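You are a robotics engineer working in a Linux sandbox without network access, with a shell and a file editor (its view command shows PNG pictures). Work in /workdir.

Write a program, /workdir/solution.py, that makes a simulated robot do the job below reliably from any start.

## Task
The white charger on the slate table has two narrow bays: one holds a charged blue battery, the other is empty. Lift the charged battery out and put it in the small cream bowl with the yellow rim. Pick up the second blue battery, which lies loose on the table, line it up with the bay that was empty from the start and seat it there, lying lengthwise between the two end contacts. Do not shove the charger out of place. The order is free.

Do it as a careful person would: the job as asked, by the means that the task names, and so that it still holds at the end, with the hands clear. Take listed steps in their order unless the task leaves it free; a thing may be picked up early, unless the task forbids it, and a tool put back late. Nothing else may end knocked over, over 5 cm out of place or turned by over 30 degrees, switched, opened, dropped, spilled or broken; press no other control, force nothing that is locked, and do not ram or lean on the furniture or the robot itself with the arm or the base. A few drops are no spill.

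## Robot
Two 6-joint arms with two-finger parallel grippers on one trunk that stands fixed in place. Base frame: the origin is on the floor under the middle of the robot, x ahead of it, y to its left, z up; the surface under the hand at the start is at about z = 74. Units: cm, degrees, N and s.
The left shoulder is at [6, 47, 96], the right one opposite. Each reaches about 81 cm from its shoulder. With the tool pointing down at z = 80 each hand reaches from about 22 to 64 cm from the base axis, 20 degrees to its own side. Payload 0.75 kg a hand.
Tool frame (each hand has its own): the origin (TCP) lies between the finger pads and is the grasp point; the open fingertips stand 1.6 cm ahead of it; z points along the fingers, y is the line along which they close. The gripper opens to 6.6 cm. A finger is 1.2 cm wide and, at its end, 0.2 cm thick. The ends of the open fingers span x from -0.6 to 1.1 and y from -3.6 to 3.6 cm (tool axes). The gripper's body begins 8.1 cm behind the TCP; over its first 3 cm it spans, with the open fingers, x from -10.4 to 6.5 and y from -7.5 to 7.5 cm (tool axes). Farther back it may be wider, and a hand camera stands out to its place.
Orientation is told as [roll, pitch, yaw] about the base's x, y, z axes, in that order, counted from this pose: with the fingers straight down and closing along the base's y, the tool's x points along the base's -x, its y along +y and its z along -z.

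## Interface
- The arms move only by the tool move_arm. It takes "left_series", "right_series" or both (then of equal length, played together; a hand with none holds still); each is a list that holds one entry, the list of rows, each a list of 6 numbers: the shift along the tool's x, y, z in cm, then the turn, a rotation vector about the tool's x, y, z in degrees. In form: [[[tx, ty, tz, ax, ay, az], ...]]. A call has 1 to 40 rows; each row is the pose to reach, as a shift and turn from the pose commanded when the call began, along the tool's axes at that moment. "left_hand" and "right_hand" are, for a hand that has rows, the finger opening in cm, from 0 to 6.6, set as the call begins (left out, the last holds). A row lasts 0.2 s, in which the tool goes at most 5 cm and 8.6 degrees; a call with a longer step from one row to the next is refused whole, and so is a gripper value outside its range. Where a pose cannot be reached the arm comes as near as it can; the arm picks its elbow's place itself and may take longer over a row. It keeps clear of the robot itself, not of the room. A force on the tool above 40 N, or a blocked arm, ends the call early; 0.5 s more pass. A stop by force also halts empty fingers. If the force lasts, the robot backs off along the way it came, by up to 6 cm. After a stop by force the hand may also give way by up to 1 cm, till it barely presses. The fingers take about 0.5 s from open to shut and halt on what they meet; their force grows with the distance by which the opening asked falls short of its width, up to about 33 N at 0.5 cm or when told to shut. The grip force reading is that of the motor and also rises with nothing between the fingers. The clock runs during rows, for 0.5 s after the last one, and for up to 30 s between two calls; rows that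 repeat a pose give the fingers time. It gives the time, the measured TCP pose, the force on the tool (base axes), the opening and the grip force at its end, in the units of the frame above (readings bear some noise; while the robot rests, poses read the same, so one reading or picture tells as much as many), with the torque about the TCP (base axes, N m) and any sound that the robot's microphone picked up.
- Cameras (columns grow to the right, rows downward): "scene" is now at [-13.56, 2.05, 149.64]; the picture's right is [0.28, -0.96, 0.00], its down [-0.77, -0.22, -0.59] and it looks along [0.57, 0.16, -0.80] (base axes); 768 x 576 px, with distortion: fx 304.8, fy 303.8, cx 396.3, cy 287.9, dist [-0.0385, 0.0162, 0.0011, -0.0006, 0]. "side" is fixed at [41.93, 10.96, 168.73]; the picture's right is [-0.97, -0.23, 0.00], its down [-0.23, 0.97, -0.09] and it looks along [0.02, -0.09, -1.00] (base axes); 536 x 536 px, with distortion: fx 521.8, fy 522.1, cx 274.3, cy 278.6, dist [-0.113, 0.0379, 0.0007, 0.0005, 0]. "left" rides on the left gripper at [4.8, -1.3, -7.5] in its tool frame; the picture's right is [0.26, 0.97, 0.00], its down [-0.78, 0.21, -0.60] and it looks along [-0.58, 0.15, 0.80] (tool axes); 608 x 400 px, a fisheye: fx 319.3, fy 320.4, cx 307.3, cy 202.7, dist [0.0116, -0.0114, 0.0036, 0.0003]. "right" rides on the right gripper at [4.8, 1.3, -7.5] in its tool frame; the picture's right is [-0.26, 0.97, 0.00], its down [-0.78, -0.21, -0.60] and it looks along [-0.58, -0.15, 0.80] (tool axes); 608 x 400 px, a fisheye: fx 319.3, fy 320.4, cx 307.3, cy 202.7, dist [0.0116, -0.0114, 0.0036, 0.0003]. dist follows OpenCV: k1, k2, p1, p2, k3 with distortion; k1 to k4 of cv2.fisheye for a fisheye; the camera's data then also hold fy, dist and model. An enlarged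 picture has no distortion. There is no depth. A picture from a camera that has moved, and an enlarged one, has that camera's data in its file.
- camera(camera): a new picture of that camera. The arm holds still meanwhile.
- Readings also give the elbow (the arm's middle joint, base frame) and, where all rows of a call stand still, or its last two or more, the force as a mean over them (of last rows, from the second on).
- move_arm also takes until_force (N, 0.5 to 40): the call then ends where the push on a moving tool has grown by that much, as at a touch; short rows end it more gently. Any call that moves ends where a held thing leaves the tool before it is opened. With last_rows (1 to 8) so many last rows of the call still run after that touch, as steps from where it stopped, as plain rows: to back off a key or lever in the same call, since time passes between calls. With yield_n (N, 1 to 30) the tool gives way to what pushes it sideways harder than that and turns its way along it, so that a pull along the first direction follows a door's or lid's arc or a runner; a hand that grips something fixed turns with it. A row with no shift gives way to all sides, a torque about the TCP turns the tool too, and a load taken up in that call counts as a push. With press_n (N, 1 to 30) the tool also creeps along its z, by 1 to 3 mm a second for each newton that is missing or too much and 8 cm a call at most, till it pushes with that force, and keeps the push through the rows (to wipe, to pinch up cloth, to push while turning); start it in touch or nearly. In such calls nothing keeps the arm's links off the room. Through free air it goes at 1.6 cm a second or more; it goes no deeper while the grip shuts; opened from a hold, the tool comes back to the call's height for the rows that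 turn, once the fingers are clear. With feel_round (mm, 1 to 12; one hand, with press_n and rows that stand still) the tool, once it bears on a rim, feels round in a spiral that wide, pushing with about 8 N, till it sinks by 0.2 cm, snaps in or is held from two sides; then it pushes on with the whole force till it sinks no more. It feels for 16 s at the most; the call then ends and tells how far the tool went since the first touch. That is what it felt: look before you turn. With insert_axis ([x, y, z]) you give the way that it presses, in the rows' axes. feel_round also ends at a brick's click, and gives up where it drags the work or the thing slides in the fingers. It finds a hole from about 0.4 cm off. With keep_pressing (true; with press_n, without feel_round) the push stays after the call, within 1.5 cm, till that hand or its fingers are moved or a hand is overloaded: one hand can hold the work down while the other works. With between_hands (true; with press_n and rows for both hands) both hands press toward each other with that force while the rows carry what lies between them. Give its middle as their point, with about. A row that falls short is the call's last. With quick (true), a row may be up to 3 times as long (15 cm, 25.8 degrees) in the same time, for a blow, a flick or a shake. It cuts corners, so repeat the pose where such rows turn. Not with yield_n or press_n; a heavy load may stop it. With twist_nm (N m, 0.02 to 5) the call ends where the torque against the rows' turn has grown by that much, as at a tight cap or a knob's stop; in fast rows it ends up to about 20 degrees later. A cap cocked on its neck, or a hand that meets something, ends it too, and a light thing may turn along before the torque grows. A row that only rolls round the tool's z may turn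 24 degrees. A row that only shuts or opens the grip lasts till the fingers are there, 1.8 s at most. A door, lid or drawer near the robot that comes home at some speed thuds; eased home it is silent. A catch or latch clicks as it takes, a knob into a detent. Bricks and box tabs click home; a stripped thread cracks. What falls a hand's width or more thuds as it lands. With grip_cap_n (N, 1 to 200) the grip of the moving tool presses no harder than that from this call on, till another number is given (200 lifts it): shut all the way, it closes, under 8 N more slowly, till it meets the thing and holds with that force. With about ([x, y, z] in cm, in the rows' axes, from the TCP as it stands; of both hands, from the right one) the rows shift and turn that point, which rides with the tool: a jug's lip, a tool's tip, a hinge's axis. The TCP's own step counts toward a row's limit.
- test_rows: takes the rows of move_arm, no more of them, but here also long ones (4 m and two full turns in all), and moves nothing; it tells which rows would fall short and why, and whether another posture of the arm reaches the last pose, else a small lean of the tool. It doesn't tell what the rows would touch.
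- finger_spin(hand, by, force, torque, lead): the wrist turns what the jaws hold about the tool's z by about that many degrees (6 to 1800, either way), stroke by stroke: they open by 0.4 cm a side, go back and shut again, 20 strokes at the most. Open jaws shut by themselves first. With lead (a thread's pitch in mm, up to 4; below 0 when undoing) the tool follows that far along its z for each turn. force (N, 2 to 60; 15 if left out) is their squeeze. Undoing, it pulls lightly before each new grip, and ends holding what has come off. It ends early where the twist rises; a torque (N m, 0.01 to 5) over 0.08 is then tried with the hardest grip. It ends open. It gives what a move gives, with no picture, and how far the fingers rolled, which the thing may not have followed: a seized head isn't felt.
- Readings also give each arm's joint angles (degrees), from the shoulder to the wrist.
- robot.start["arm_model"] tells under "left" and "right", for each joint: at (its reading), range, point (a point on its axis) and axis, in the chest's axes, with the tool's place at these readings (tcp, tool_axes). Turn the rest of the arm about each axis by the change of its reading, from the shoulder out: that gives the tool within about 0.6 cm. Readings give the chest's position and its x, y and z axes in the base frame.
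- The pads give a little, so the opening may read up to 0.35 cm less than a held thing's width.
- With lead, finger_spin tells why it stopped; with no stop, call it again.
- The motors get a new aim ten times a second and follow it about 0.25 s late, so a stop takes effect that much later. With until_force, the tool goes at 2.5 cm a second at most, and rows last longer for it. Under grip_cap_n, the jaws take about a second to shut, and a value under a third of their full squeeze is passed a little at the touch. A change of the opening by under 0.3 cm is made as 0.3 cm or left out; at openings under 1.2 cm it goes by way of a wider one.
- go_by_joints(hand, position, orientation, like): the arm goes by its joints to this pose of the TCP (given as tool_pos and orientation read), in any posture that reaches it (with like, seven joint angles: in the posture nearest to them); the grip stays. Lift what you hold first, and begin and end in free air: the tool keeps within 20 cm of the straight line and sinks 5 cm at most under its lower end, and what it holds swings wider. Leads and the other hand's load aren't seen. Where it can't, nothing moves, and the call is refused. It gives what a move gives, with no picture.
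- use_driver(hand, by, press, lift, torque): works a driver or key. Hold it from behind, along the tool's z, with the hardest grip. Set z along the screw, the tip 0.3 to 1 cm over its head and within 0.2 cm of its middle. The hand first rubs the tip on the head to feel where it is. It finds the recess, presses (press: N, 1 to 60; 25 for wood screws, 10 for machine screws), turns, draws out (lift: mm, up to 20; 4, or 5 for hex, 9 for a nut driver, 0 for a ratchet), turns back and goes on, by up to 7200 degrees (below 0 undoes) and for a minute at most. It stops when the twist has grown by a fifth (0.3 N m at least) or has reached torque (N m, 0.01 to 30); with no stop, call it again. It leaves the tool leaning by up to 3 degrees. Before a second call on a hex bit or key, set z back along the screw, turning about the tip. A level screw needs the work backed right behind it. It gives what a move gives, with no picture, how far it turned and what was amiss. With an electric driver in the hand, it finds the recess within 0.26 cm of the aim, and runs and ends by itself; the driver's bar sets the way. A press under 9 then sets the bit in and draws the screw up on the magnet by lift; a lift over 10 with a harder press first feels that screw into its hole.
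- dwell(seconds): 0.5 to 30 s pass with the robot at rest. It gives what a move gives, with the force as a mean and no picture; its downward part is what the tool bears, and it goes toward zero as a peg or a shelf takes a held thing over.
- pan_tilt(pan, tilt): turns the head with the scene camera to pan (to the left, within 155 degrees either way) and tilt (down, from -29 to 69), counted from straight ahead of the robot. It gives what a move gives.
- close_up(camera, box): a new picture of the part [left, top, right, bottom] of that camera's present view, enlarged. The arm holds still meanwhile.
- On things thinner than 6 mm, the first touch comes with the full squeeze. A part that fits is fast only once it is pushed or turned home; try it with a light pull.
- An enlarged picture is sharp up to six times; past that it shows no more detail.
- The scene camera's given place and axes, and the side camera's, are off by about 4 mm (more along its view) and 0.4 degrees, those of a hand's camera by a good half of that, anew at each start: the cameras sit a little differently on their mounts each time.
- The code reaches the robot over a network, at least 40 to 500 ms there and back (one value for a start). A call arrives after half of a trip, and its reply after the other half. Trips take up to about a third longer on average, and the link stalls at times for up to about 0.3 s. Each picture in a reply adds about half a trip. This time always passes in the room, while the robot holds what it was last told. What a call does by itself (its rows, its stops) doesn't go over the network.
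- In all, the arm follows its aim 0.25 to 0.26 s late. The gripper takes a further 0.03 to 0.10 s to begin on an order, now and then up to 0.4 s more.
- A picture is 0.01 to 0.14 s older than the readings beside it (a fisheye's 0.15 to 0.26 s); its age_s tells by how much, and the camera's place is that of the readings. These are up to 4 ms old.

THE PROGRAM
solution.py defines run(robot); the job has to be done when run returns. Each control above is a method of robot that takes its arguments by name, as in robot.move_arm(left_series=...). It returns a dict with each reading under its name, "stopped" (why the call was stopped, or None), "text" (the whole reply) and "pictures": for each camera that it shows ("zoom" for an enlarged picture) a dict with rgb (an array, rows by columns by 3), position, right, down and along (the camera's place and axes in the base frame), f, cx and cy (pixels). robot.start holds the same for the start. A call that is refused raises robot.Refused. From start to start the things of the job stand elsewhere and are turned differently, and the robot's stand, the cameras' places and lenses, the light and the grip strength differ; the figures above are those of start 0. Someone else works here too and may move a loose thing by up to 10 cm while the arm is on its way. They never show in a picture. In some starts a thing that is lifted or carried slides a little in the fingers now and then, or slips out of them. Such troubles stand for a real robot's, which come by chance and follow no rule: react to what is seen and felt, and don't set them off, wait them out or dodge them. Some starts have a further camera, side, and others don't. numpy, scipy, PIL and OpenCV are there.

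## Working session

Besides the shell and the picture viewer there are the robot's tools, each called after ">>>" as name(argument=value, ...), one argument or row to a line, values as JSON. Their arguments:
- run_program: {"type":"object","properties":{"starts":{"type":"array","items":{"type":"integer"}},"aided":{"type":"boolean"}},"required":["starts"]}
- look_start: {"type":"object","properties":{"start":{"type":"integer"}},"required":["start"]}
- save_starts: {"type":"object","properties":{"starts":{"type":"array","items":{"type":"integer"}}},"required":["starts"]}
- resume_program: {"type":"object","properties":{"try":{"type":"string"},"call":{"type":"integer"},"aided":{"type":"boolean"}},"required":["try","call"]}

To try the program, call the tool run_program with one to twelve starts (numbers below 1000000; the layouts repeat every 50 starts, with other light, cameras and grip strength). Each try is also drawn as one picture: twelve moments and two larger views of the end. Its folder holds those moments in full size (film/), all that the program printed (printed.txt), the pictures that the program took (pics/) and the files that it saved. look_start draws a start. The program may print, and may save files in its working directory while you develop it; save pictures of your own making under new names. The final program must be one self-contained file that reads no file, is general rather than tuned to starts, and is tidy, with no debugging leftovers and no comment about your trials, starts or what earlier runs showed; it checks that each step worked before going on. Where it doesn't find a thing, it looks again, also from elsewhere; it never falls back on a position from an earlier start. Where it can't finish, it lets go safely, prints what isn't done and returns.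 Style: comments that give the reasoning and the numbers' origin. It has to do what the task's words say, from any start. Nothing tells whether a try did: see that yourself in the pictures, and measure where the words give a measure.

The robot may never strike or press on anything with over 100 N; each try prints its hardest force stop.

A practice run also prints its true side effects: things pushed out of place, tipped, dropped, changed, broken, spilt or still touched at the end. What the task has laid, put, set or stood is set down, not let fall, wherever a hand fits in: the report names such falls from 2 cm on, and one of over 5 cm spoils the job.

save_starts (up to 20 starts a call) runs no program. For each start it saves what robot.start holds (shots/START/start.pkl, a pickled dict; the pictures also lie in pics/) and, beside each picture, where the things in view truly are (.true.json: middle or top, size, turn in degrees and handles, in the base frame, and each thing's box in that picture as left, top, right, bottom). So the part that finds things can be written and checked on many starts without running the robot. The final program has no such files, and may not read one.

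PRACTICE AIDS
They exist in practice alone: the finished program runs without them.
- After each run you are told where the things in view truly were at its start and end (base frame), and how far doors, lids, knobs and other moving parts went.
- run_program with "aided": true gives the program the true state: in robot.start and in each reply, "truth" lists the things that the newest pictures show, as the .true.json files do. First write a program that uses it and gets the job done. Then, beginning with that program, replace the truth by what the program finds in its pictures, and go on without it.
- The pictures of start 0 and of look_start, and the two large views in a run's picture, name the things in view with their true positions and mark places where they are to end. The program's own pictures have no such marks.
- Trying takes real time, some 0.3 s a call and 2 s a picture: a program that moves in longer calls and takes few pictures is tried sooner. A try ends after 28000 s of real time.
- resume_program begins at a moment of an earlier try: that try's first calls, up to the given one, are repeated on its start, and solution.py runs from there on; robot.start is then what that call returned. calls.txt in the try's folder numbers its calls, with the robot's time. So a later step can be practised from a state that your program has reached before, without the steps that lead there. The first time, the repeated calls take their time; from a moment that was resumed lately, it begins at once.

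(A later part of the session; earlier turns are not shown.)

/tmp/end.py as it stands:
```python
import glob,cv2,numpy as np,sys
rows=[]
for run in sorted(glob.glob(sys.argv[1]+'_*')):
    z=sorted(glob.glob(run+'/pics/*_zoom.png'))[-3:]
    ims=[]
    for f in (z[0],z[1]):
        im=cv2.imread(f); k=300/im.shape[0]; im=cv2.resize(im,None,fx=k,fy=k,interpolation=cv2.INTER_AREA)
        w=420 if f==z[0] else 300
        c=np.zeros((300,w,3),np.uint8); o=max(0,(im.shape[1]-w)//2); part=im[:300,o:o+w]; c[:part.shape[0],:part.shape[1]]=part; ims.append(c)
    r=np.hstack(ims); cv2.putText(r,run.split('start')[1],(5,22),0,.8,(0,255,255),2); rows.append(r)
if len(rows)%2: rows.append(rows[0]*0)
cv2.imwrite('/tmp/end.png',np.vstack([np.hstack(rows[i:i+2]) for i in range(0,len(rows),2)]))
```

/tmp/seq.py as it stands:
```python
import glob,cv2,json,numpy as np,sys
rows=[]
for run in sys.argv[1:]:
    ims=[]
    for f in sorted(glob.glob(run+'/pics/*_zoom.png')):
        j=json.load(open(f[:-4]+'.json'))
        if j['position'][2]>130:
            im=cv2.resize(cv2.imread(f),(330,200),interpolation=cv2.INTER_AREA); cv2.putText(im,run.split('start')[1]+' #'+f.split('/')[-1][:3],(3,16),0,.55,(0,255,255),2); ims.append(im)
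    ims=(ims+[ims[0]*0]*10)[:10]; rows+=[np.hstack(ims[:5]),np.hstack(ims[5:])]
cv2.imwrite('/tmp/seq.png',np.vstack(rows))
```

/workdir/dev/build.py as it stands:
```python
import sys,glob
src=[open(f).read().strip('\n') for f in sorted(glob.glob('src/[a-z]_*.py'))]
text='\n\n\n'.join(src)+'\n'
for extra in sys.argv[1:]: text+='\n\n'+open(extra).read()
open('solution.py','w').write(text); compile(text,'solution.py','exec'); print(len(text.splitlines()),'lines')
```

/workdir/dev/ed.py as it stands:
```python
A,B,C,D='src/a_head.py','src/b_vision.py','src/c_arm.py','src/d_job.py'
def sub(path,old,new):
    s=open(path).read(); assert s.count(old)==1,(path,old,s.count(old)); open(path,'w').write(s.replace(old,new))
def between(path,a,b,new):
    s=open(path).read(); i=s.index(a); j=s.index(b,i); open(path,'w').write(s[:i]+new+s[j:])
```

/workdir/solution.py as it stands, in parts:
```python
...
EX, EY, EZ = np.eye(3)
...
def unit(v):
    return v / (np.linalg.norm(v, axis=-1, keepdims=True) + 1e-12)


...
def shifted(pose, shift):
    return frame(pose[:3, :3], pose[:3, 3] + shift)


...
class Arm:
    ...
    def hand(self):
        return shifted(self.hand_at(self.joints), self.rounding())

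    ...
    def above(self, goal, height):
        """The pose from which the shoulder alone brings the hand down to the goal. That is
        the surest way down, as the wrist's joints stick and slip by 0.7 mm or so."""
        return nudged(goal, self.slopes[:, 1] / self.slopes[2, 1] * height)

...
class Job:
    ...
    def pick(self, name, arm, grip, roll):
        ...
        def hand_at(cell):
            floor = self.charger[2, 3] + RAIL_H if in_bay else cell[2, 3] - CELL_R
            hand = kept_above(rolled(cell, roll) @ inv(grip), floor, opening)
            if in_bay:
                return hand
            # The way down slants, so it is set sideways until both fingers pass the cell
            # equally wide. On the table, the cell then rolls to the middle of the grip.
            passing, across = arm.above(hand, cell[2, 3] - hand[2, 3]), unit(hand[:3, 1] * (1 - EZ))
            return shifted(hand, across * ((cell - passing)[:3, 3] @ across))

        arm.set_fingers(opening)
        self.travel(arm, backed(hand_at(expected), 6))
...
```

```bash
cd /workdir && awk '/CARRY/{p=1} p' runs/038_start61028/dev.txt | grep -v "fit#.*charger" | sed 's/(\[41.0, 21.8, 75.2\], -89.0, [0-9]*), //' | cut -c1-200 | head -130
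```

```text
 172.8 CARRY loose
 172.8   plan None 
 172.8   plan cost 14.5 right grip axis [-0.00  1.00  0.00] pitch 0 roll -10 
 181.0   travel left to [  36.00   36.00  104.00] err [-0.01  0.03  0.03 -0.09  0.07  0.01] q [20 -4 95 -1 91 19] 
 181.0 PICK loose right [-0.00  1.00  0.00] pitch 0 roll -10 at [ 67.51 -16.35  74.72] h128.0 t0.0
 182.1   set_fingers right 5.7 -> 5.67 F 0.0 
 185.7   travel right to [ 64.46 -18.74  78.86] err [-0.03  0.04  0.03  0.01 -0.01  0.00] q [ 22  49  76  42  16 -49] 
 185.7       truth [([69.0, -16.8, 74.7], -141.0, 151)] [('bowl', [41.0, 21.6]), ('rger', [49.7, -4.9])]
 185.7     cells#18 ['[ 68.02 -17.09  74.72] h128.0 t0.0 L0.98']
 185.7     fit#18 cell 52/98 [ 68.25 -16.93  74.74] h129.6 t-0.0 moved [ 0.23  0.16  0.02 -0.00 -0.00  1.64]
 185.7     fit#18 cell 52/98 [ 68.25 -16.93  74.74] h129.6 t-0.0 moved [ 0.23  0.16  0.02 -0.00 -0.00  1.64]
 185.7     fit#18 cell 47/98 [ 67.41 -15.95  74.75] h-50.6 t0.0 moved [ 0.19  0.12  0.03 -0.00 -0.00  1.43]
 185.7       truth [([69.0, -16.8, 74.7], -141.0, 151)] [('bowl', [41.0, 21.6]), ('rger', [49.7, -4.9])]
 185.7     bowl#19 [ 39.75  21.50  74.00] h0.0 t0.0
 190.5   move right err [-0.04 -0.07  0.01  0.04  0.06  0.14] 
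 190.5       truth [([69.0, -16.8, 74.7], -141.0, 151)] [('bowl', [41.0, 21.6]), ('rger', [49.7, -4.9])]
 190.5     fit#21 cell 85/98 [ 68.20 -16.95  74.68] h129.4 t-0.0 moved [-0.06 -0.01 -0.05 -0.01 -0.01 -0.19]
 190.5     fit#21 cell 85/98 [ 68.19 -16.95  74.68] h129.4 t-0.0 moved [ 0.13  0.15 -0.05 -0.01 -0.01 -0.19]
 192.7   move right err [ 0.05  0.03  0.20 -0.11 -0.23 -0.13] 
 192.7       truth [([69.0, -16.8, 74.7], -141.0, 151)] [('bowl', [41.0, 21.6]), ('rger', [49.7, -4.9])]
 192.7     fit#23 cell 65/98 [ 68.18 -16.92  74.68] h130.8 t-0.0 moved [-0.01  0.02 -0.00 -0.00 -0.00  1.35]
 192.7     fit#23 cell 65/98 [ 68.18 -16.92  74.68] h130.8 t-0.0 moved [-0.01  0.02 -0.00 -0.00 -0.00  1.35]
 195.3   inch right S err [-0.01 -0.05  0.00 -0.20 -0.38 -1.22] dz 0.15 F [ 1.80  0.10  4.90] 
 195.3       truth [([69.0, -16.8, 74.7], -141.0, 151)] [('bowl', [41.0, 21.6]), ('rger', [49.7, -4.9])]
 195.3     fit#25 cell 55/98 [ 68.17 -17.01  74.62] h125.9 t-0.0 moved [-0.01 -0.09 -0.06 -0.00 -0.00 -4.85]
 195.3     fit#25 cell 55/98 [ 68.17 -17.01  74.62] h125.9 t-0.0 moved [-0.01 -0.09 -0.06 -0.00 -0.00 -4.85]
 199.7   inch right SW err [ 0.26  0.16  0.76  2.60  0.90  0.15] dz 0.76 F [21.70  7.70 -9.90] 
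 201.5   inch right S err [ 0.04  0.07  0.00  2.33  1.34  0.31] dz 0.47 F [ 4.00  2.00  4.50] 
 201.5       truth [([69.0, -16.8, 74.7], -141.0, 151)] [('bowl', [41.0, 21.6]), ('rger', [49.7, -4.9])]
 201.5     fit#28 cell 58/98 [ 68.15 -17.02  74.60] h123.8 t-0.0 moved [-0.02 -0.01 -0.02 -0.01 -0.01 -2.18]
 201.5     fit#28 cell 58/98 [ 68.15 -17.02  74.60] h123.8 t-0.0 moved [-0.02 -0.01 -0.02 -0.01 -0.01 -2.18]
 205.5   inch right SW err [ 0.15  0.06  0.65  4.03  2.67  0.04] dz 0.65 F [ 5.30  1.30 -8.80] 
 207.4   inch right S err [-0.08 -0.00  0.00  3.77  3.09  0.20] dz 0.31 F [-0.60 -0.60  4.90] 
 207.4       truth [([69.0, -16.8, 74.7], -141.0, 151)] [('bowl', [41.0, 21.6]), ('rger', [49.7, -4.9])]
 207.4     fit#31 cell 60/98 [ 68.15 -17.01  74.60] h123.6 t-0.1 moved [-0.00  0.00 -0.01 -0.01 -0.01 -0.22]
 207.4     fit#31 cell 60/98 [ 68.15 -17.01  74.60] h123.6 t-0.1 moved [-0.00  0.00 -0.01 -0.01 -0.01 -0.22]
 209.2   inch right S err [-0.07 -0.01  0.00  3.28  2.90  0.77] dz 0.19 F [-6.20 -2.90  5.50] 
 209.2       truth [([69.0, -16.8, 74.7], -141.0, 151)] [('bowl', [41.0, 21.6]), ('rger', [49.7, -4.9])]
 209.2     fit#33 cell 59/98 [ 68.15 -17.01  74.60] h123.3 t-0.1 moved [ 0.00  0.00 -0.00 -0.01 -0.01 -0.25]
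 209.2     fit#33 cell 59/98 [ 68.15 -17.01  74.60] h123.3 t-0.1 moved [ 0.00  0.00 -0.00 -0.01 -0.01 -0.25]
 211.1   set_fingers right 0 -> 4.87 F 31.8 
 214.9   inch right SW err [ 0.05 -0.08  0.43 -0.48  0.56 -0.38] dz 0.43 F [11.10  4.90 -9.60] 
 214.9       truth [([69.1, -16.9, 77.3], -142.0, 150)] [('bowl', [41.0, 21.6]), ('rger', [49.7, -4.9])]
 214.9     fit#36 cell 60/98 [ 68.27 -17.04  77.22] h123.2 t-0.3 moved [ 0.08  0.01  0.00 -0.42 -0.27  0.47]
 214.9     fit#36 cell 60/98 [ 68.27 -17.04  77.22] h123.2 t-0.3 moved [ 0.08  0.01  0.00 -0.42 -0.27  0.47]
 214.9   check_hold held [ 0.23 -0.04 -0.17] axis [ 0.05  1.00  0.07] open 4.86 
 214.9 LAY_DOWN loose right
 214.9       truth [([69.1, -16.9, 77.4], -142.0, 150)] [('bowl', [41.0, 21.6]), ('rger', [49.7, -4.9])]
 214.9     bowl#37 [ 39.75  21.50  74.00] h0.0 t0.0
 226.1   travel right to [ 30.08   0.22  76.35] err [ 0.02  0.02  0.04 -0.08 -0.23 -0.35] q [ 61  50  65   2  65   7] 
 226.1       truth [([30.9, 0.6, 77.0], -104.0, 106)] [('bowl', [41.0, 21.6]), ('rger', [49.7, -4.9])]
 226.1     fit#40 cell 90/95 [ 30.03   0.08  76.60] h152.1 t1.1 moved [ 0.01  0.07  0.05  0.67  1.17  2.46]
 226.1     fit#40 cell 90/95 [ 30.03   0.08  76.60] h152.1 t1.1 moved [ 0.01  0.07  0.05  0.67  1.17  2.46]
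 226.1   check_hold held [ 0.16 -0.01 -0.22] axis [ 0.10  0.99  0.04] open 4.86 
 229.2   move right err [-0.04 -0.10 -0.11  0.01 -0.05 -0.10] 
 230.3   set_fingers right 5.66 -> 5.66 F 0.0 
 233.7   inch right SW err [-0.17 -0.01 -0.02  0.17 -0.10  0.01] dz -0.02 F [ 8.50 15.10 -7.90] 
 233.7       truth [([31.0, 0.8, 74.7], 61.0, 69)] [('bowl', [41.0, 21.6]), ('rger', [49.7, -4.9])]
 233.7     cells#44 ['[ 30.10   0.32  74.41] h152.0 t0.0 L1.00']
 233.7     fit#44 cell 98/98 [ 30.14   0.30  74.28] h151.6 t-0.0 moved [ 0.04 -0.02 -0.13 -0.00 -0.01 -0.45]
 233.7     fit#44 cell 98/98 [ 30.14   0.30  74.28] h151.6 t-0.0 moved [ 0.04 -0.02 -0.13 -0.00 -0.01 -0.45]
 233.7     fit#44 cell 72/98 [ 29.01   0.94  74.23] h-28.4 t0.0 moved [ 0.05  0.01 -0.18 -0.00 -0.00 -0.43]
 233.7 CARRY loose
 233.7   plan cost 1.2 right grip axis [-0.87  0.00  0.50] pitch 30 roll 0 
 233.7   plan cost 4.1 right grip axis [ 0.98 -0.00 -0.17] pitch 10 roll 0 
 233.7 PICK loose right [-0.87  0.00  0.50] pitch 30 roll 0 at [ 30.14   0.30  74.28] h151.6 t-0.0
 238.3   set_fingers right 2.23 -> 2.25 F 0.1 
 244.8   travel right to [32.49 -1.04 79.28] err [-0.12 -0.22 -0.28 -0.30  0.15  0.17] q [  49   53   60   28   77 -108] 
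 244.8       truth [([31.0, 0.8, 74.7], 61.0, 69)] [('bowl', [41.0, 21.6]), ('rger', [49.7, -4.9])]
 244.8     cells#47 ['[ 29.91   0.51  74.28] h152.0 t0.0 L1.00', '[ 16.46 -10.55  74.28] h104.0 t0.0 L0.55']
 244.8     fit#47 cell 95/98 [ 30.03   0.39  74.31] h151.4 t-0.0 moved [ 0.12 -0.12  0.03 -0.00 -0.00 -0.55]
 244.8     fit#47 cell 95/98 [ 30.03   0.39  74.31] h151.4 t-0.0 moved [ 0.12 -0.12  0.03 -0.00 -0.00 -0.55]
 244.8     fit#47 cell 56/98 [ 28.94   0.98  74.35] h-28.6 t0.0 moved [ 0.17 -0.14  0.07 -0.00 -0.00 -0.64]
 244.8       truth [([31.0, 0.8, 74.7], 61.0, 69)] [('bowl', [41.0, 21.6]), ('rger', [49.7, -4.9])]
 244.8     bowl#48 [ 39.75  21.50  74.00] h0.0 t0.0
 248.9   move right err [ 0.02 -0.14 -0.12 -0.34 -0.10  0.35] 
 248.9       truth [([31.0, 0.8, 74.7], 61.0, 69)] [('bowl', [41.0, 21.6]), ('rger', [49.7, -4.9])]
 248.9     fit#50 cell 92/94 [ 30.13   0.32  74.34] h151.4 t-0.0 moved [ 0.10 -0.07  0.03 -0.00 -0.01 -0.00]
 248.9     fit#50 cell 92/94 [ 30.13   0.32  74.34] h151.4 t-0.0 moved [ 0.10 -0.07  0.03 -0.00 -0.01 -0.00]
 251.1   move right err [ 0.00 -0.01  0.03  0.09 -0.08 -0.07] 
 251.1       truth [([31.0, 0.8, 74.7], 61.0, 69)] [('bowl', [41.0, 21.6]), ('rger', [49.7, -4.9])]
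 251.1     fit#52 cell 87/90 [ 30.10   0.32  74.31] h151.4 t-0.0 moved [-0.03  0.00 -0.03 -0.01 -0.03 -0.02]
 251.1     fit#52 cell 87/90 [ 30.10   0.32  74.31] h151.4 t-0.0 moved [-0.03  0.00 -0.03 -0.01 -0.03 -0.02]
 253.7   inch right S err [ 0.05 -0.08  0.00  0.12 -0.11  0.03] dz 0.22 F [ 1.30  2.30  4.90] 
 253.7       truth [([31.0, 0.8, 74.7], 61.0, 69)] [('bowl', [41.0, 21.6]), ('rger', [49.7, -4.9])]
 253.7     fit#54 cell 78/98 [ 30.11   0.34  74.34] h151.7 t-0.0 moved [ 0.01  0.02  0.03 -0.00 -0.01  0.32]
 253.7     fit#54 cell 78/98 [ 30.11   0.34  74.34] h151.7 t-0.0 moved [ 0.01  0.02  0.03 -0.00 -0.01  0.32]
 255.5   inch right S err [ 0.07 -0.07  0.00  0.32 -0.31 -0.29] dz -0.02 F [ 3.40  3.60  4.90] 
 255.5       truth [([31.0, 0.8, 74.7], 61.0, 69)] [('bowl', [41.0, 21.6]), ('rger', [49.7, -4.9])]
 255.5     fit#56 cell 83/98 [ 30.09   0.33  74.33] h151.8 t-0.1 moved [-0.03 -0.01 -0.02 -0.01 -0.02  0.06]
 255.5     fit#56 cell 83/98 [ 30.09   0.33  74.33] h151.8 t-0.1 moved [-0.03 -0.01 -0.02 -0.01 -0.02  0.06]
 256.9   set_fingers right 0 -> 1.25 F 32.2 
 259.4   inch right SW err [ 0.02 -0.10 -0.21 -0.63 -0.03 -0.01] dz -0.21 F [ 5.30  7.00 -8.40] 
 259.4       truth [([31.0, 0.5, 76.7], 62.0, 68)] [('bowl', [41.0, 21.6]), ('rger', [49.7, -4.9])]
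 259.4     fit#59 cell 71/98 [ 30.07   0.14  76.34] h151.6 t-0.2 moved [ 0.02  0.01  0.04  0.07  0.13 -0.16]
 259.4     fit#59 cell 71/98 [ 30.07   0.14  76.33] h151.6 t-0.2 moved [ 0.24 -0.11  0.04  0.07  0.13 -0.16]
 259.4   check_hold held [ 0.03 -0.01 -0.35] axis [-0.87  0.00  0.50] open 1.25 
 259.4 SEAT loose right
 275.9   travel right to [38.74 -2.82 79.13] err [-0.09  0.05  0.17  0.11 -0.16  0.42] q [ 62  40  84 -38  42  92] 
 280.4   travel right to [50.39 -2.76 79.13] err [-0.08 -0.04  0.05 -0.15  0.06  0.02] q [ 51  53  59 -29  48  71] 
 286.4   travel left to [ 50.44  11.35  93.64] err [ 0.03  0.00 -0.09  0.11 -0.07  0.22] q [ 28  36  63  30  69 -71] 
 286.4       truth [([51.0, -2.5, 79.8], -90.0, 63)] [('bowl', [41.0, 21.6]), ('rger', [49.7, -4.9])]
 286.4   correct left by [-0.03  0.00 -0.02  0.01 -0.01 -0.05] off [ 0.16 -0.19  0.14  1.31 -2.05  1.06] shift [-1.44  0.44 -0.06] 
 286.4       truth [([51.0, -2.5, 79.8], -90.0, 63)] [('bowl', [41.0, 21.6]), ('rger', [49.7, -4.9])]
 286.4   correct right by [-0.13  0.28  0.23  0.23 -0.19 -0.17] off [ 0.14 -0.24  0.01  1.59 -0.14 -3.93] shift [-0.89 -0.38 -0.04] 
 286.4     fit#65 cell 64/98 [50.11 -2.55 79.66] h0.4 t-0.1 moved [ 0.02  0.01 -0.03 -0.00  0.14  0.30]
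 286.4     fit#65 cell 64/98 [50.11 -2.55 79.66] h0.4 t-0.1 moved [ 0.02  0.01 -0.03 -0.00  0.14  0.30]
 286.4   check_hold held [ 0.03 -0.01 -0.31] axis [-0.87  0.01  0.50] open 1.25 
 286.4     fit#64 cell2 100/138 [50.03 -2.52 79.82] h1.3 t3.4 moved [-0.07  0.03  0.16  0.02 -3.49  0.97]
 286.4     fit#64 cell2 100/138 [50.03 -2.53 79.82] h1.1 t3.2 moved [-0.05  0.03  0.12  0.00 -3.15  1.04]
 286.4   watch in bay frame [-0.15  0.27  3.10] h1.0 t3.4 held [ 0.01  0.04 -0.48] [-0.89  0.03  0.45] 
 289.6   move right err [-0.13  0.00 -0.05 -0.10  0.05 -0.14] 
 291.3   inch right W err [-0.07  0.03  0.00  0.10 -0.15 -0.16] dz 1.35 F [-1.30 -0.40 -1.20] 
 292.7   inch right W err [-0.02  0.05  0.00 -0.08 -0.22  0.05] dz 1.39 F [-4.80 -6.40 -2.10] 
 292.7       truth [([51.4, -2.5, 79.0], -86.0, 61)] [('bowl', [41.0, 21.6]), ('rger', [49.7, -4.9])]
 292.7   correct left by [ 0.01 -0.00 -0.01 -0.03  0.07  0.01] off [ 0.14 -0.17  0.15  1.37 -2.02  1.06] shift [-1.41  0.45 -0.07] 
 292.7       truth [([51.5, -2.5, 79.0], -86.0, 61)] [('bowl', [41.0, 21.6]), ('rger', [49.7, -4.9])]
 292.7   correct right by [ 0.04 -0.00  0.00 -0.14  0.01 -0.04] off [ 0.13 -0.24  0.00  1.52 -0.01 -3.92] shift [-0.84 -0.32 -0.04] 
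 292.7     fit#70 cell 69/98 [50.50 -2.49 78.85] h-0.9 t-2.4 moved [ 0.05 -0.03 -0.14  0.00  3.37 -1.22]
 292.7     fit#70 cell 69/98 [50.50 -2.49 78.85] h-0.9 t-2.4 moved [ 0.05 -0.03 -0.14 -0.12 -2.57 -1.83]
 292.7   check_hold held [ 0.03 -0.01 -0.34] axis [-0.87  0.00  0.50] open 1.25 
 292.7     fit#69 cell2 95/152 [50.42 -2.49 78.91] h-1.4 t-2.5 moved [-0.08  0.00  0.06 -0.02  0.15 -0.47]
 292.7     fit#69 cell2 94/152 [50.42 -2.49 78.91] h-1.3 t-2.4 moved [-0.02 -0.03 -0.08  0.01  3.45 -1.61]
 292.7   watch in bay frame [ 0.24  0.30  2.20] h-1.7 t-2.5 held [ 0.07 -0.00 -0.43] [-0.87 -0.01  0.50] 
 295.8   inch right W err [ 0.03 -0.09  0.00 -0.43  2.98  0.16] dz 1.35 F [11.80 14.70 -3.40] 
 295.8       truth [([51.5, -2.6, 79.0], -85.0, 62)] [('bowl', [41.0, 21.6]), ('rger', [49.7, -4.9])]
 295.8   correct left by [ 0.03 -0.00  0.05 -0.07 -0.05  0.01] off [ 0.13 -0.18  0.14  1.42 -2.07  1.01] shift [-1.42  0.47 -0.07] 
 295.8       truth [([51.5, -2.6, 79.0], -85.0, 62)] [('bowl', [41.0, 21.6]), ('rger', [49.7, -4.9])]
 295.8   correct right by [-0.01 -0.02 -0.01  0.06 -0.06  0.01] off [ 0.13 -0.23  0.01  1.48 -0.11 -3.88] shift [-0.87 -0.36 -0.04] 
 295.8     fit#73 cell 68/98 [50.55 -2.62 78.89] h1.3 t-2.0 moved [ 0.10  0.01 -0.08  0.03 -0.15  0.80]
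```

>>> resume_program(
  try="runs/034_start61028",
  call=100,
  aided=true,
)

```text
start 61028: the program ran to its end; ended at 400 s after 85 calls; force stops 0; side effects: none; picture: runs/039_start61028/film.png
truly, at the start (base frame, cm): rechargeable cell middle [51.2, -7.1, 76.7], turned -90.0 degrees; small mixing bowl middle [41.0, 21.6, 76.8], turned -32.0 degrees; rechargeable cell middle [60.0, -20.4, 74.7], turned 2.0 degrees; left charger bay top [51.2, -2.8, 76.0], turned -90.0 degrees; cell charger middle [49.6, -5.0, 75.6], turned -90.0 degrees; cell charger cord middle [62.6, -3.5, 77.2]
truly, at the end (base frame, cm): rechargeable cell middle [41.0, 21.8, 75.2], turned -89.0 degrees; small mixing bowl middle [41.0, 21.6, 76.8], turned -32.0 degrees; rechargeable cell middle [51.4, -2.8, 76.7], turned -91.0 degrees; left charger bay top [51.2, -2.7, 76.0], turned -90.0 degrees
Done: the loose cell seated in the empty bay.
Done: the charged cell in the bowl.
```

```bash
cd /workdir && awk '/CARRY/{p=1} p' runs/039_start61028/dev.txt | grep -v "fit#.*charger" | sed 's/(\[41.0, 21.8, 75.2\], -89.0, [0-9]*), //' | cut -c1-150 | uniq | head -75
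```

```text
 241.7 CARRY loose
 241.7   plan cost 9.6 right grip axis [-0.94  0.00  0.34] pitch 20 roll -25 
 241.7   plan cost 9.4 right grip axis [ 1.00 -0.00 -0.09] pitch 5 roll -25 
 250.9   travel left to [  36.00   36.00  104.00] err [-0.05  0.02  0.11  0.12 -0.21 -0.39] q [20 -4 96 -2 91 19] 
 250.9 PICK loose right [ 1.00 -0.00 -0.09] pitch 5 roll -25 at [ 62.68 -17.05  74.72] h120.0 t0.0
 251.9   set_fingers right 2.23 -> 2.2 F 0.1 
 261.8   travel right to [ 60.25 -17.91  80.00] err [ 0.09  0.04  0.13 -0.07 -0.04  0.14] q [30 47 67 -9 41 99] 
 261.8       truth [([64.2, -17.2, 74.7], -143.0, 113)] [('bowl', [41.0, 21.6]), ('rger', [49.7, -4.9])]
 261.8     cells#20 ['[ 63.00 -17.27  74.72] h128.0 t0.0 L0.93']
 261.8     fit#20 cell 96/98 [ 63.24 -17.39  74.67] h127.8 t-0.0 moved [ 0.24 -0.12 -0.05 -0.00 -0.00 -0.21]
 261.8     fit#20 cell 64/98 [ 62.31 -16.29  74.85] h-52.0 t0.0 moved [ 0.10 -0.05  0.13 -0.00 -0.00  0.02]
 261.8       truth [([64.2, -17.2, 74.7], -143.0, 113)] [('bowl', [41.0, 21.6]), ('rger', [49.7, -4.9])]
 261.8     bowl#21 [ 39.75  21.50  74.00] h0.0 t0.0
 266.2   move right err [-0.05  0.07  0.01  0.03 -0.20 -0.23] 
 266.2       truth [([64.2, -17.2, 74.7], -143.0, 113)] [('bowl', [41.0, 21.6]), ('rger', [49.7, -4.9])]
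 266.2     fit#23 cell 72/75 [ 63.35 -17.40  74.59] h127.7 t-0.0 moved [ 0.11 -0.01 -0.07 -0.01 -0.00 -0.11]
 266.2     fit#23 cell 72/75 [ 63.35 -17.40  74.60] h127.7 t-0.0 moved [ 0.26 -0.21 -0.07 -0.01 -0.00 -0.11]
 268.6   move right err [-0.03  0.07  0.14  0.26  0.17 -0.03] 
 268.6       truth [([64.2, -17.2, 74.7], -143.0, 113)] [('bowl', [41.0, 21.6]), ('rger', [49.7, -4.9])]
 268.6     fit#25 cell 81/82 [ 63.36 -17.39  74.61] h127.6 t-0.0 moved [ 0.01  0.00  0.02 -0.01 -0.01 -0.03]
 268.6     fit#25 cell 81/82 [ 63.36 -17.39  74.61] h127.6 t-0.0 moved [ 0.16 -0.19  0.02 -0.01 -0.01 -0.03]
 271.1   inch right S err [-0.20  0.02  0.00  0.18  0.54 -0.18] dz 0.27 F [-4.00 -1.80  6.60] 
 271.1       truth [([64.2, -17.2, 74.7], -143.0, 113)] [('bowl', [41.0, 21.6]), ('rger', [49.7, -4.9])]
 271.1     fit#27 cell 91/98 [ 63.37 -17.41  74.61] h127.6 t-0.0 moved [ 0.01 -0.01 -0.00 -0.01 -0.01 -0.01]
 271.1     fit#27 cell 91/98 [ 63.37 -17.41  74.61] h127.6 t-0.0 moved [ 0.16 -0.21 -0.00 -0.01 -0.01 -0.01]
 273.1   inch right S err [-0.19  0.03  0.00  0.16  0.41 -0.13] dz 0.27 F [ 2.00  1.50  7.00] 
 273.1       truth [([64.2, -17.2, 74.7], -143.0, 113)] [('bowl', [41.0, 21.6]), ('rger', [49.7, -4.9])]
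 273.1     fit#29 cell 94/98 [ 63.38 -17.41  74.61] h127.7 t-0.0 moved [ 0.01 -0.00 -0.00 -0.01 -0.01  0.04]
 273.1     fit#29 cell 94/98 [ 63.38 -17.41  74.61] h127.7 t-0.0 moved [ 0.17 -0.20 -0.00 -0.01 -0.01  0.05]
 274.9   inch right S err [-0.20  0.03  0.00  0.16  0.42 -0.18] dz 0.28 F [ 1.90  0.90  7.20] 
 274.9       truth [([64.2, -17.2, 74.7], -143.0, 113)] [('bowl', [41.0, 21.6]), ('rger', [49.7, -4.9])]
 274.9     fit#31 cell 91/98 [ 63.38 -17.41  74.61] h127.7 t-0.1 moved [-0.00  0.00  0.00 -0.01 -0.01 -0.01]
 274.9     fit#31 cell 91/98 [ 63.38 -17.41  74.61] h127.7 t-0.1 moved [ 0.15 -0.20  0.00 -0.01 -0.01  0.00]
 276.7   inch right S err [-0.19  0.04  0.00  0.17  0.44 -0.16] dz 0.28 F [-15.80  -7.50   8.70] 
 276.7       truth [([64.2, -17.2, 74.7], -143.0, 113)] [('bowl', [41.0, 21.6]), ('rger', [49.7, -4.9])]
 276.7     fit#33 cell 93/98 [ 63.38 -17.41  74.61] h127.7 t-0.1 moved [ 0.00  0.00  0.00 -0.01 -0.00  0.02]
 276.7     fit#33 cell 93/98 [ 63.38 -17.40  74.61] h127.7 t-0.1 moved [ 0.15 -0.19  0.00 -0.01 -0.00  0.02]
 278.1   set_fingers right 0 -> 1.27 F 32.1 
 280.7   inch right SW err [ 0.15  0.10  0.39  0.13 -0.27 -0.02] dz 0.39 F [19.60 10.60 -9.00] 
 280.7       truth [([64.2, -17.3, 77.3], -142.0, 111)] [('bowl', [41.0, 21.6]), ('rger', [49.7, -4.9])]
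 280.7     fit#36 cell 85/98 [ 63.47 -17.43  77.13] h126.8 t-2.3 moved [ 0.01 -0.05  0.05 -1.71 -1.32 -0.83]
 280.7     fit#36 cell 85/98 [ 63.47 -17.43  77.12] h126.7 t-2.4 moved [ 0.01 -0.05  0.04  2.48  1.94  1.67]
 280.7   check_hold held [-0.13 -0.01 -0.06] axis [ 1.00 -0.01 -0.04] open 1.27 
 280.7 LAY_DOWN loose right
 280.7       truth [([64.2, -17.3, 77.3], -142.0, 111)] [('bowl', [41.0, 21.6]), ('rger', [49.7, -4.9])]
 280.7     bowl#37 [ 39.75  21.50  74.00] h0.0 t0.0
 298.7   travel right to [30.13 -2.01 76.45] err [ 0.03  0.08  0.05  0.11 -0.01  0.30] q [  61   46   72    1   63 -116] 
 298.7       truth [([31.0, -1.3, 77.1], -115.0, 85)] [('bowl', [41.0, 21.6]), ('rger', [49.7, -4.9])]
 298.7     fit#40 cell 76/98 [30.02 -1.91 76.56] h0.3 t0.1 moved [-0.00  0.00 -0.00  0.00 -0.13  0.03]
 298.7     fit#40 cell 76/98 [30.03 -1.91 76.56] h0.3 t0.2 moved [-0.25  0.00  0.00  0.00 -0.17  0.02]
 298.7   check_hold held [-0.13 -0.01 -0.05] axis [ 1.00 -0.01 -0.04] open 1.27 
 301.9   move right err [-0.05 -0.10 -0.03 -0.28  0.01 -0.25] 
 302.9   set_fingers right 2.23 -> 2.27 F 0.1 
 306.3   inch right SW err [-0.10 -0.02  0.06  0.27 -0.14  0.32] dz 0.06 F [ 7.60 12.60 -7.40] 
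 306.3       truth [([30.9, -1.5, 74.7], -91.0, 84)] [('bowl', [41.0, 21.6]), ('rger', [49.7, -4.9])]
 306.3     cells#44 ['[30.35 -2.10 74.49] h0.0 t0.0 L0.99']
 306.3     fit#44 cell 97/98 [29.99 -2.10 74.26] h-0.9 t-0.0 moved [-0.36 -0.00 -0.23  0.00  0.01 -0.86]
 306.3     fit#44 cell 97/98 [29.99 -2.10 74.26] h-0.9 t-0.0 moved [-0.11 -0.00 -0.23  0.00  0.01 -0.86]
 306.3     fit#44 cell 61/98 [31.29 -2.12 74.24] h179.0 t-0.0 moved [-0.11 -0.02 -0.25 -0.00 -0.00 -1.00]
 306.3 CARRY loose
 306.3   plan cost 1.1 right grip axis [-0.87  0.00  0.50] pitch 30 roll 0 
 306.3   plan cost 4.1 right grip axis [-0.98  0.00  0.17] pitch 10 roll 0 (1.3s)
 306.3 PICK loose right [-0.87  0.00  0.50] pitch 30 roll 0 at [29.99 -2.10 74.26] h-0.9 t-0.0
 311.5   set_fingers right 2.23 -> 2.27 F 0.1 
 324.5   travel right to [27.29 -2.12 79.26] err [-0.09 -0.06 -0.00  0.10  0.06 -0.04] q [ 76  38  89 -40  52 104] 
 324.5       truth [([30.9, -1.5, 74.7], -91.0, 84)] [('bowl', [41.0, 21.6]), ('rger', [49.7, -4.9])]
 324.5     cells#48 ['[30.19 -2.36 74.26] h0.0 t0.0 L0.79']
 324.5     fit#48 cell 91/98 [30.38 -2.28 74.08] h-0.5 t0.0 moved [ 0.19  0.07 -0.18 -0.00 -0.02 -0.50]
 324.5     fit#48 cell 55/98 [32.04 -2.32 73.86] h179.4 t-0.0 moved [ 0.55  0.04 -0.40 -0.00 -0.00 -0.58]
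 324.5       truth [([30.9, -1.5, 74.7], -91.0, 84)] [('bowl', [41.0, 21.6]), ('rger', [49.7, -4.9])]
 324.5     bowl#49 [ 39.75  21.50  74.00] h0.0 t0.0
 328.8   move right err [-0.03  0.24  0.27  0.30  0.15 -0.25] 
 328.8       truth [([30.9, -1.5, 74.7], -91.0, 84)] [('bowl', [41.0, 21.6]), ('rger', [49.7, -4.9])]
 328.8     fit#51 cell 83/98 [30.23 -2.29 74.20] h-1.0 t0.0 moved [-0.15 -0.00  0.12  0.00 -0.02 -0.47]
 331.2   move right err [-0.02  0.05  0.03  0.11 -0.08 -0.00] 
```

```bash
cd /workdir && python3 - <<'E'
import sys; sys.path.insert(0,'dev')
from ed import *
sub(D,'''            # The way down slants, so it is set sideways until both fingers pass the cell
            # equally wide. On the table, the cell then rolls to the middle of the grip.
            passing, across = arm.above(hand, cell[2, 3] - hand[2, 3]), unit(hand[:3, 1] * (1 - EZ))
            return shifted(hand, across * ((cell - passing)[:3, 3] @ across))
''','''            # The way down slants, so it is set sideways until both fingers pass the cell
            # equally wide. On the table, the cell then rolls to the middle of the grip.
            passing = arm.above(hand, cell[2, 3] - hand[2, 3])
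            across = unit(hand[:3, 1] * [1, 1, 0])
            return shifted(hand, across * (across @ (cell[:3, 3] - passing[:3, 3])))
''')
E
python3 dev/build.py && awk 'length>100' solution.py | wc -l && rm -rf dev/src_v11 && cp -r src dev/src_v11 && cp solution.py dev/final_v4.py && md5sum solution.py && grep -n "def pick(" -A62 solution.py; ls runs | sed 's/.*start//' | sort -n | uniq | tail -30 | tr '\n' ' '
```

```text
1592 lines
0
f19e5d0df497e998d40c4175f1be7ddd  solution.py
1397:    def pick(self, name, arm, grip, roll):
1398-        """Close in on the cell, looking anew at each step. False if things have moved."""
1399-        expected = self.cells[name]
1400-        in_bay = self.on_charger(expected[:3, 3])
1401-        play = 0.47 if in_bay else PLAY     # 0.47 puts the fingers over the rails' middles
1402-        opening = opening_for(grip, play)
1403-
1404-        def hand_at(cell):
1405-            floor = self.charger[2, 3] + RAIL_H if in_bay else cell[2, 3] - CELL_R
1406-            hand = kept_above(rolled(cell, roll) @ inv(grip), floor, opening)
1407-            if in_bay:
1408-                return hand
1409-            # The way down slants, so it is set sideways until both fingers pass the cell
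1410-            # equally wide. On the table, the cell then rolls to the middle of the grip.
1411-            passing = arm.above(hand, cell[2, 3] - hand[2, 3])
1412-            across = unit(hand[:3, 1] * [1, 1, 0])
1413-            return shifted(hand, across * (across @ (cell[:3, 3] - passing[:3, 3])))
1414-
1415-        arm.set_fingers(opening)
1416-        self.travel(arm, backed(hand_at(expected), 6))
1417-        try:
1418-            cell = self.cell_near(arm, expected, 0 if in_bay else 11)
1419-        except Trouble:
1420-            self.false_alarms.append(expected)
1421-            raise
1422-        self.cells[name] = cell
1423-        turned = cell[:3, 0] @ expected[:3, 0] < np.cos(np.radians(10))
1424-        if self.bowl_has_moved() or turned or apart(cell, expected) > 2.5:
1425-            return False
1426-        for height in (2.8, 1.7):           # the fingers pass the cell's top at about 1.1
1427-            arm.move(arm.above(hand_at(cell), height))
1428-            cell = self.cell_near(arm, cell)
1429-        arm.line_up(hand_at(cell), 0.3, 0.07)
1430-        # The rails leave only 0.2 of the cell's lower half, and so does the table to a rolled
1431-        # hand. Then the fingers are to rest on them, with a newton or so.
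1432-        press = 0.2 if in_bay or abs(roll) > 12 else 0.05
1433-        for tries_left in (3, 2, 1, 0):
1434-            arm.inch(shifted(hand_at(cell), EZ * -press), SHOULDER)
1435-            with contextlib.suppress(Trouble):      # glare may hide it; the grip will tell
1436-                cell = self.cell_near(arm, cell)
1437-            if tries_left and not arm.is_above(hand_at(cell), 0.6, play / 2 - 0.04):
1438-                arm.inch(arm.above(hand_at(cell), 0.7))
1439-                arm.line_up(hand_at(cell), 0.3, 0.07)
1440-            elif arm.hand[2, 3] - hand_at(cell)[2, 3] < 0.07:
1441-                break
1442-        arm.note_hold(rolled(cell, 0) @ level([0, 0, 0], skew(grip)))
1443-        arm.held[1, 3] = 0      # the fingers centre it
1444-        arm.set_fingers(0)
1445-        if not arm.holds():
1446-            raise Trouble("the fingers did not shut on the cell")
1447-        arm.inch(shifted(arm.hand, EZ * 2.2))
1448-        self.check_hold(arm)
1449-        return True
1450-
1451-    def release(self, arm):
1452-        """Open just wide enough to come free, and rise."""
1453-        cell = arm.hand @ arm.held
1454-        arm.loosen()
1455-        arm.inch(shifted(arm.hand, EZ * 4))
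1456-        return cell
1457-
1458-    def seat(self, name, arm):
1459-        """Line the cell up above the contacts, lower it between them and let go."""
26049 27043 28020 29031 30009 31045 40000 41001 42004 43005 44007 45008 46010 47011 48012 49014 50015 51017 52018 53019 54021 55022 56023 57024 58025 59026 60027 61028 62029 63030 
```

>>> run_program(
  starts=[64032,65033,66034,67035,68036,69037,70039,71040,72041,73042,74044,75046],
)

```text
start 64032: the program ran to its end; ended at 224 s after 100 calls; force stops 0; side effects: none; picture: runs/040_start64032/film.png
truly, at the start (base frame, cm): rechargeable cell middle [46.2, -12.1, 76.7], turned -90.0 degrees; small mixing bowl middle [43.2, 17.0, 76.8], turned 92.0 degrees; rechargeable cell middle [32.7, -17.3, 74.7], turned 150.0 degrees; left charger bay top [46.2, -7.8, 76.0], turned -90.0 degrees; cell charger middle [44.6, -10.0, 75.6], turned -90.0 degrees; cell charger cord middle [57.6, -8.4, 77.2]
truly, at the end (base frame, cm): rechargeable cell middle [43.0, 17.0, 75.2], turned -90.0 degrees; small mixing bowl middle [43.2, 17.0, 76.8], turned 92.0 degrees; rechargeable cell middle [46.2, -7.7, 76.7], turned -90.0 degrees; left charger bay top [46.2, -7.8, 76.0], turned -90.0 degrees; cell charger middle [44.7, -10.0, 75.6], turned -90.0 degrees; cell charger cord middle [57.6, -8.4, 77.2]
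Done: the loose cell seated in the empty bay.
Done: the charged cell in the bowl.

start 65033: the program ran to its end; ended at 300 s after 129 calls; force stops 0; side effects: none; picture: runs/040_start65033/film.png
truly, at the start (base frame, cm): rechargeable cell middle [46.3, -7.1, 76.7], turned -90.0 degrees; small mixing bowl middle [40.1, 21.4, 76.8], turned -45.0 degrees; rechargeable cell middle [31.6, -24.1, 74.7], turned 125.0 degrees; left charger bay top [46.2, -2.8, 76.0], turned -90.0 degrees; cell charger middle [44.7, -5.0, 75.6], turned -90.0 degrees; cell charger cord middle [57.6, -3.4, 77.2]; cell charger plug middle [68.0, -5.0, 76.1], turned -90.0 degrees
truly, at the end (base frame, cm): rechargeable cell middle [40.1, 21.6, 75.2], turned -10.0 degrees; small mixing bowl middle [40.1, 21.4, 76.8], turned -45.0 degrees; rechargeable cell middle [46.3, -2.9, 76.7], turned -92.0 degrees; left charger bay top [46.2, -2.8, 76.0], turned -90.0 degrees; cell charger middle [44.7, -5.0, 75.6], turned -90.0 degrees
Looking again: the cell is not where it was expected.
Done: the loose cell seated in the empty bay.
Done: the charged cell in the bowl.

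start 66034: the program ran to its end; ended at 269 s after 109 calls; force stops 0; side effects: none; picture: runs/040_start66034/film.png
truly, at the start (base frame, cm): rechargeable cell middle [46.3, -2.1, 76.7], turned -90.0 degrees; small mixing bowl middle [47.4, 20.2, 76.8], turned 89.0 degrees; rechargeable cell middle [40.1, -16.8, 74.7], turned -165.0 degrees; left charger bay top [46.2, 2.2, 76.0], turned -90.0 degrees; cell charger middle [44.7, 0.0, 75.6], turned -90.0 degrees; cell charger cord middle [57.6, 1.6, 77.2]; cell charger plug middle [68.0, 0.0, 76.1], turned -90.0 degrees
truly, at the end (base frame, cm): rechargeable cell middle [47.7, 20.1, 75.2], turned 131.0 degrees; small mixing bowl middle [47.4, 20.2, 76.8], turned 89.0 degrees; rechargeable cell middle [46.2, 2.2, 76.7], turned -90.0 degrees; left charger bay top [46.2, 2.3, 76.0], turned -90.0 degrees
Looking again: the cell is not where it was expected.
Done: the loose cell seated in the empty bay.
Done: the charged cell in the bowl.

start 67035: the program ran to its end; ended at 243 s after 102 calls; force stops 0; side effects: none; picture: runs/040_start67035/film.png
truly, at the start (base frame, cm): rechargeable cell middle [51.2, -12.1, 76.7], turned -90.0 degrees; small mixing bowl middle [53.5, 14.8, 76.8], turned -78.0 degrees; rechargeable cell middle [41.2, -25.0, 74.7], turned -33.0 degrees; left charger bay top [51.2, -7.8, 76.0], turned -90.0 degrees; cell charger middle [49.6, -10.0, 75.6], turned -90.0 degrees; cell charger cord middle [62.6, -8.5, 77.2]; cell charger plug middle [73.0, -10.0, 76.1], turned -90.0 degrees
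truly, at the end (base frame, cm): rechargeable cell middle [53.4, 14.8, 75.2], turned 51.0 degrees; small mixing bowl middle [53.5, 14.8, 76.8], turned -78.0 degrees; rechargeable cell middle [51.2, -7.9, 76.7], turned -90.0 degrees; left charger bay top [51.2, -7.8, 76.0], turned -90.0 degrees; cell charger middle [49.7, -10.0, 75.6], turned -90.0 degrees
Done: the loose cell seated in the empty bay.
Done: the charged cell in the bowl.

start 68036: the program ran to its end; ended at 313 s after 124 calls; force stops 0; side effects: none; picture: runs/040_start68036/film.png
truly, at the start (base frame, cm): rechargeable cell middle [51.3, -2.1, 76.7], turned -90.0 degrees; small mixing bowl middle [35.2, 16.3, 76.8], turned 180.0 degrees; rechargeable cell middle [34.9, -20.0, 74.7], turned 154.0 degrees; left charger bay top [51.2, 2.2, 76.0], turned -90.0 degrees; cell charger middle [49.7, 0.0, 75.6], turned -90.0 degrees; cell charger cord middle [62.6, 1.6, 77.2]; cell charger plug middle [73.0, 0.0, 76.1], turned -90.0 degrees
truly, at the end (base frame, cm): rechargeable cell middle [34.9, 16.1, 75.2], turned -70.0 degrees; small mixing bowl middle [35.2, 16.3, 76.8], turned 180.0 degrees; rechargeable cell middle [51.3, 2.2, 76.7], turned -91.0 degrees; left charger bay top [51.2, 2.3, 76.0], turned -90.0 degrees
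Done: the loose cell seated in the empty bay.
Done: the charged cell in the bowl.

start 69037: the program ran to its end; ended at 295 s after 103 calls; force stops 0; side effects: none; picture: runs/040_start69037/film.png
truly, at the start (base frame, cm): rechargeable cell middle [46.2, -7.1, 76.7], turned -90.0 degrees; small mixing bowl middle [44.5, 20.9, 76.8], turned 24.0 degrees; rechargeable cell middle [26.7, -21.5, 74.7], turned 73.0 degrees; left charger bay top [46.2, -2.8, 76.0], turned -90.0 degrees; cell charger middle [44.6, -5.0, 75.6], turned -90.0 degrees; cell charger cord middle [57.6, -3.4, 77.2]; cell charger plug middle [68.0, -5.0, 76.1], turned -90.0 degrees
truly, at the end (base frame, cm): rechargeable cell middle [44.6, 21.1, 75.2], turned 130.0 degrees; small mixing bowl middle [44.5, 20.9, 76.8], turned 24.0 degrees; rechargeable cell middle [46.3, -2.6, 76.7], turned -90.0 degrees; left charger bay top [46.2, -2.7, 76.0], turned -90.0 degrees; cell charger middle [44.7, -4.9, 75.6], turned -90.0 degrees
Done: the loose cell seated in the empty bay.
Done: the charged cell in the bowl.

start 70039: the program ran to its end; ended at 275 s after 107 calls; force stops 0; side effects: none; picture: runs/040_start70039/film.png
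truly, at the start (base frame, cm): rechargeable cell middle [46.2, -7.1, 76.7], turned -90.0 degrees; small mixing bowl middle [33.0, 12.3, 76.8], turned -160.0 degrees; rechargeable cell middle [48.0, -28.7, 74.7], turned 89.0 degrees; left charger bay top [46.2, -2.8, 76.0], turned -90.0 degrees; cell charger middle [44.6, -5.0, 75.6], turned -90.0 degrees; cell charger cord middle [57.6, -3.4, 77.2]; cell charger plug middle [68.0, -5.0, 76.1], turned -90.0 degrees
truly, at the end (base frame, cm): rechargeable cell middle [42.9, 14.3, 75.2], turned -69.0 degrees; small mixing bowl middle [42.6, 14.1, 76.8], turned -161.0 degrees; rechargeable cell middle [46.1, -2.9, 76.7], turned -90.0 degrees; left charger bay top [46.2, -2.8, 76.0], turned -90.0 degrees; cell charger middle [44.7, -5.0, 75.6], turned -90.0 degrees
Done: the loose cell seated in the empty bay.
Done: the charged cell in the bowl.

start 71040: the program ran to its end; ended at 259 s after 102 calls; force stops 0; side effects: none; picture: runs/040_start71040/film.png
truly, at the start (base frame, cm): rechargeable cell middle [46.2, -12.1, 76.7], turned -90.0 degrees; small mixing bowl middle [45.0, 14.8, 76.8], turned -119.0 degrees; rechargeable cell middle [32.8, -22.0, 74.7], turned 44.0 degrees; left charger bay top [46.2, -7.8, 76.0], turned -90.0 degrees; cell charger middle [44.6, -10.0, 75.6], turned -90.0 degrees; cell charger cord middle [57.6, -8.4, 77.2]; cell charger plug middle [68.0, -10.0, 76.1], turned -90.0 degrees
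truly, at the end (base frame, cm): rechargeable cell middle [54.8, 14.9, 75.2], turned -130.0 degrees; small mixing bowl middle [54.9, 15.0, 76.8], turned -119.0 degrees; rechargeable cell middle [46.2, -7.7, 76.7], turned -90.0 degrees; left charger bay top [46.2, -7.8, 76.0], turned -90.0 degrees; cell charger middle [44.7, -10.0, 75.6], turned -90.0 degrees; cell charger cord middle [57.6, -8.4, 77.2]
Done: the loose cell seated in the empty bay.
Done: the charged cell in the bowl.

start 72041: the program ran to its end; ended at 266 s after 101 calls; force stops 0; side effects: none; picture: runs/040_start72041/film.png
truly, at the start (base frame, cm): rechargeable cell middle [51.3, -2.1, 76.7], turned -90.0 degrees; small mixing bowl middle [34.2, 11.7, 76.8], turned -173.0 degrees; rechargeable cell middle [51.5, -14.7, 74.7], turned -103.0 degrees; left charger bay top [51.2, 2.2, 76.0], turned -90.0 degrees; cell charger middle [49.7, 0.0, 75.6], turned -90.0 degrees; cell charger cord middle [62.6, 1.5, 77.2]; cell charger plug middle [73.0, 0.0, 76.1], turned -90.0 degrees
truly, at the end (base frame, cm): rechargeable cell middle [34.2, 11.7, 75.2], turned -70.0 degrees; small mixing bowl middle [34.2, 11.7, 76.8], turned -173.0 degrees; rechargeable cell middle [51.1, 2.0, 76.7], turned -90.0 degrees; left charger bay top [51.2, 1.8, 76.0], turned -90.0 degrees
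Done: the loose cell seated in the empty bay.
Done: the charged cell in the bowl.

start 73042: the program ran to its end; ended at 469 s after 157 calls; force stops 0; side effects: none; picture: runs/040_start73042/film.png
truly, at the start (base frame, cm): rechargeable cell middle [46.2, -7.1, 76.7], turned -90.0 degrees; small mixing bowl middle [49.6, 19.8, 76.8], turned 177.0 degrees; rechargeable cell middle [51.2, -28.4, 74.7], turned -94.0 degrees; left charger bay top [46.2, -2.8, 76.0], turned -90.0 degrees; cell charger middle [44.6, -5.0, 75.6], turned -90.0 degrees; cell charger cord middle [57.6, -3.4, 77.2]; cell charger plug middle [68.0, -5.0, 76.1], turned -90.0 degrees
truly, at the end (base frame, cm): rechargeable cell middle [49.3, 19.9, 75.2], turned -89.0 degrees; small mixing bowl middle [49.6, 19.8, 76.8], turned 177.0 degrees; rechargeable cell middle [46.0, -2.7, 76.7], turned -90.0 degrees; left charger bay top [46.2, -2.8, 76.0], turned -90.0 degrees; cell charger middle [44.6, -5.0, 75.6], turned -90.0 degrees
Looking again: the cell is not where it was expected.
Looking again: the cell is not where it was expected.
Looking again: the right arm was stopped: stopped in row 8 (right hand): the held thing left the tool; the commanded pose is now the measured one.
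Done: the loose cell seated in the empty bay.
Done: the charged cell in the bowl.

start 74044: the program ran to its end; ended at 260 s after 101 calls; force stops 0; side effects: none; picture: runs/040_start74044/film.png
truly, at the start (base frame, cm): rechargeable cell middle [51.2, -12.1, 76.7], turned -90.0 degrees; small mixing bowl middle [43.4, 8.0, 76.8], turned -144.0 degrees; rechargeable cell middle [42.6, -30.0, 74.7], turned -34.0 degrees; left charger bay top [51.2, -7.8, 76.0], turned -90.0 degrees; cell charger middle [49.6, -10.0, 75.6], turned -90.0 degrees; cell charger cord middle [62.6, -8.5, 77.2]
truly, at the end (base frame, cm): rechargeable cell middle [52.4, 11.5, 75.2], turned -130.0 degrees; small mixing bowl middle [52.8, 11.2, 76.8], turned -146.0 degrees; rechargeable cell middle [51.1, -7.8, 76.7], turned -89.0 degrees; left charger bay top [51.2, -7.7, 76.0], turned -90.0 degrees; cell charger middle [49.7, -9.9, 75.6], turned -90.0 degrees
Done: the loose cell seated in the empty bay.
Done: the charged cell in the bowl.

start 75046: the program ran to its end; ended at 377 s after 162 calls; force stops 0; side effects: none; picture: runs/040_start75046/film.png
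truly, at the start (base frame, cm): rechargeable cell middle [46.2, -7.1, 76.7], turned -90.0 degrees; small mixing bowl middle [38.0, 16.5, 76.8], turned -14.0 degrees; rechargeable cell middle [46.2, -23.7, 74.7], turned 116.0 degrees; left charger bay top [46.2, -2.8, 76.0], turned -90.0 degrees; cell charger middle [44.6, -5.0, 75.6], turned -90.0 degrees; cell charger cord middle [57.6, -3.4, 77.2]; cell charger plug middle [68.0, -5.0, 76.1], turned -90.0 degrees
truly, at the end (base frame, cm): rechargeable cell middle [38.0, 16.7, 75.2], turned -89.0 degrees; small mixing bowl middle [38.0, 16.5, 76.8], turned -14.0 degrees; rechargeable cell middle [46.1, -2.9, 76.7], turned -88.0 degrees; left charger bay top [46.2, -2.8, 76.0], turned -90.0 degrees; cell charger middle [44.6, -5.0, 75.6], turned -90.0 degrees
Looking again: the bowl is not where it was.
Done: the loose cell seated in the empty bay.
Done: the charged cell in the bowl.
```

```bash
cd /workdir && python3 /tmp/end.py runs/040 && python3 /tmp/seq.py runs/040_start65033 runs/040_start66034 runs/040_start73042 runs/040_start75046
```

```text
(no output)
```

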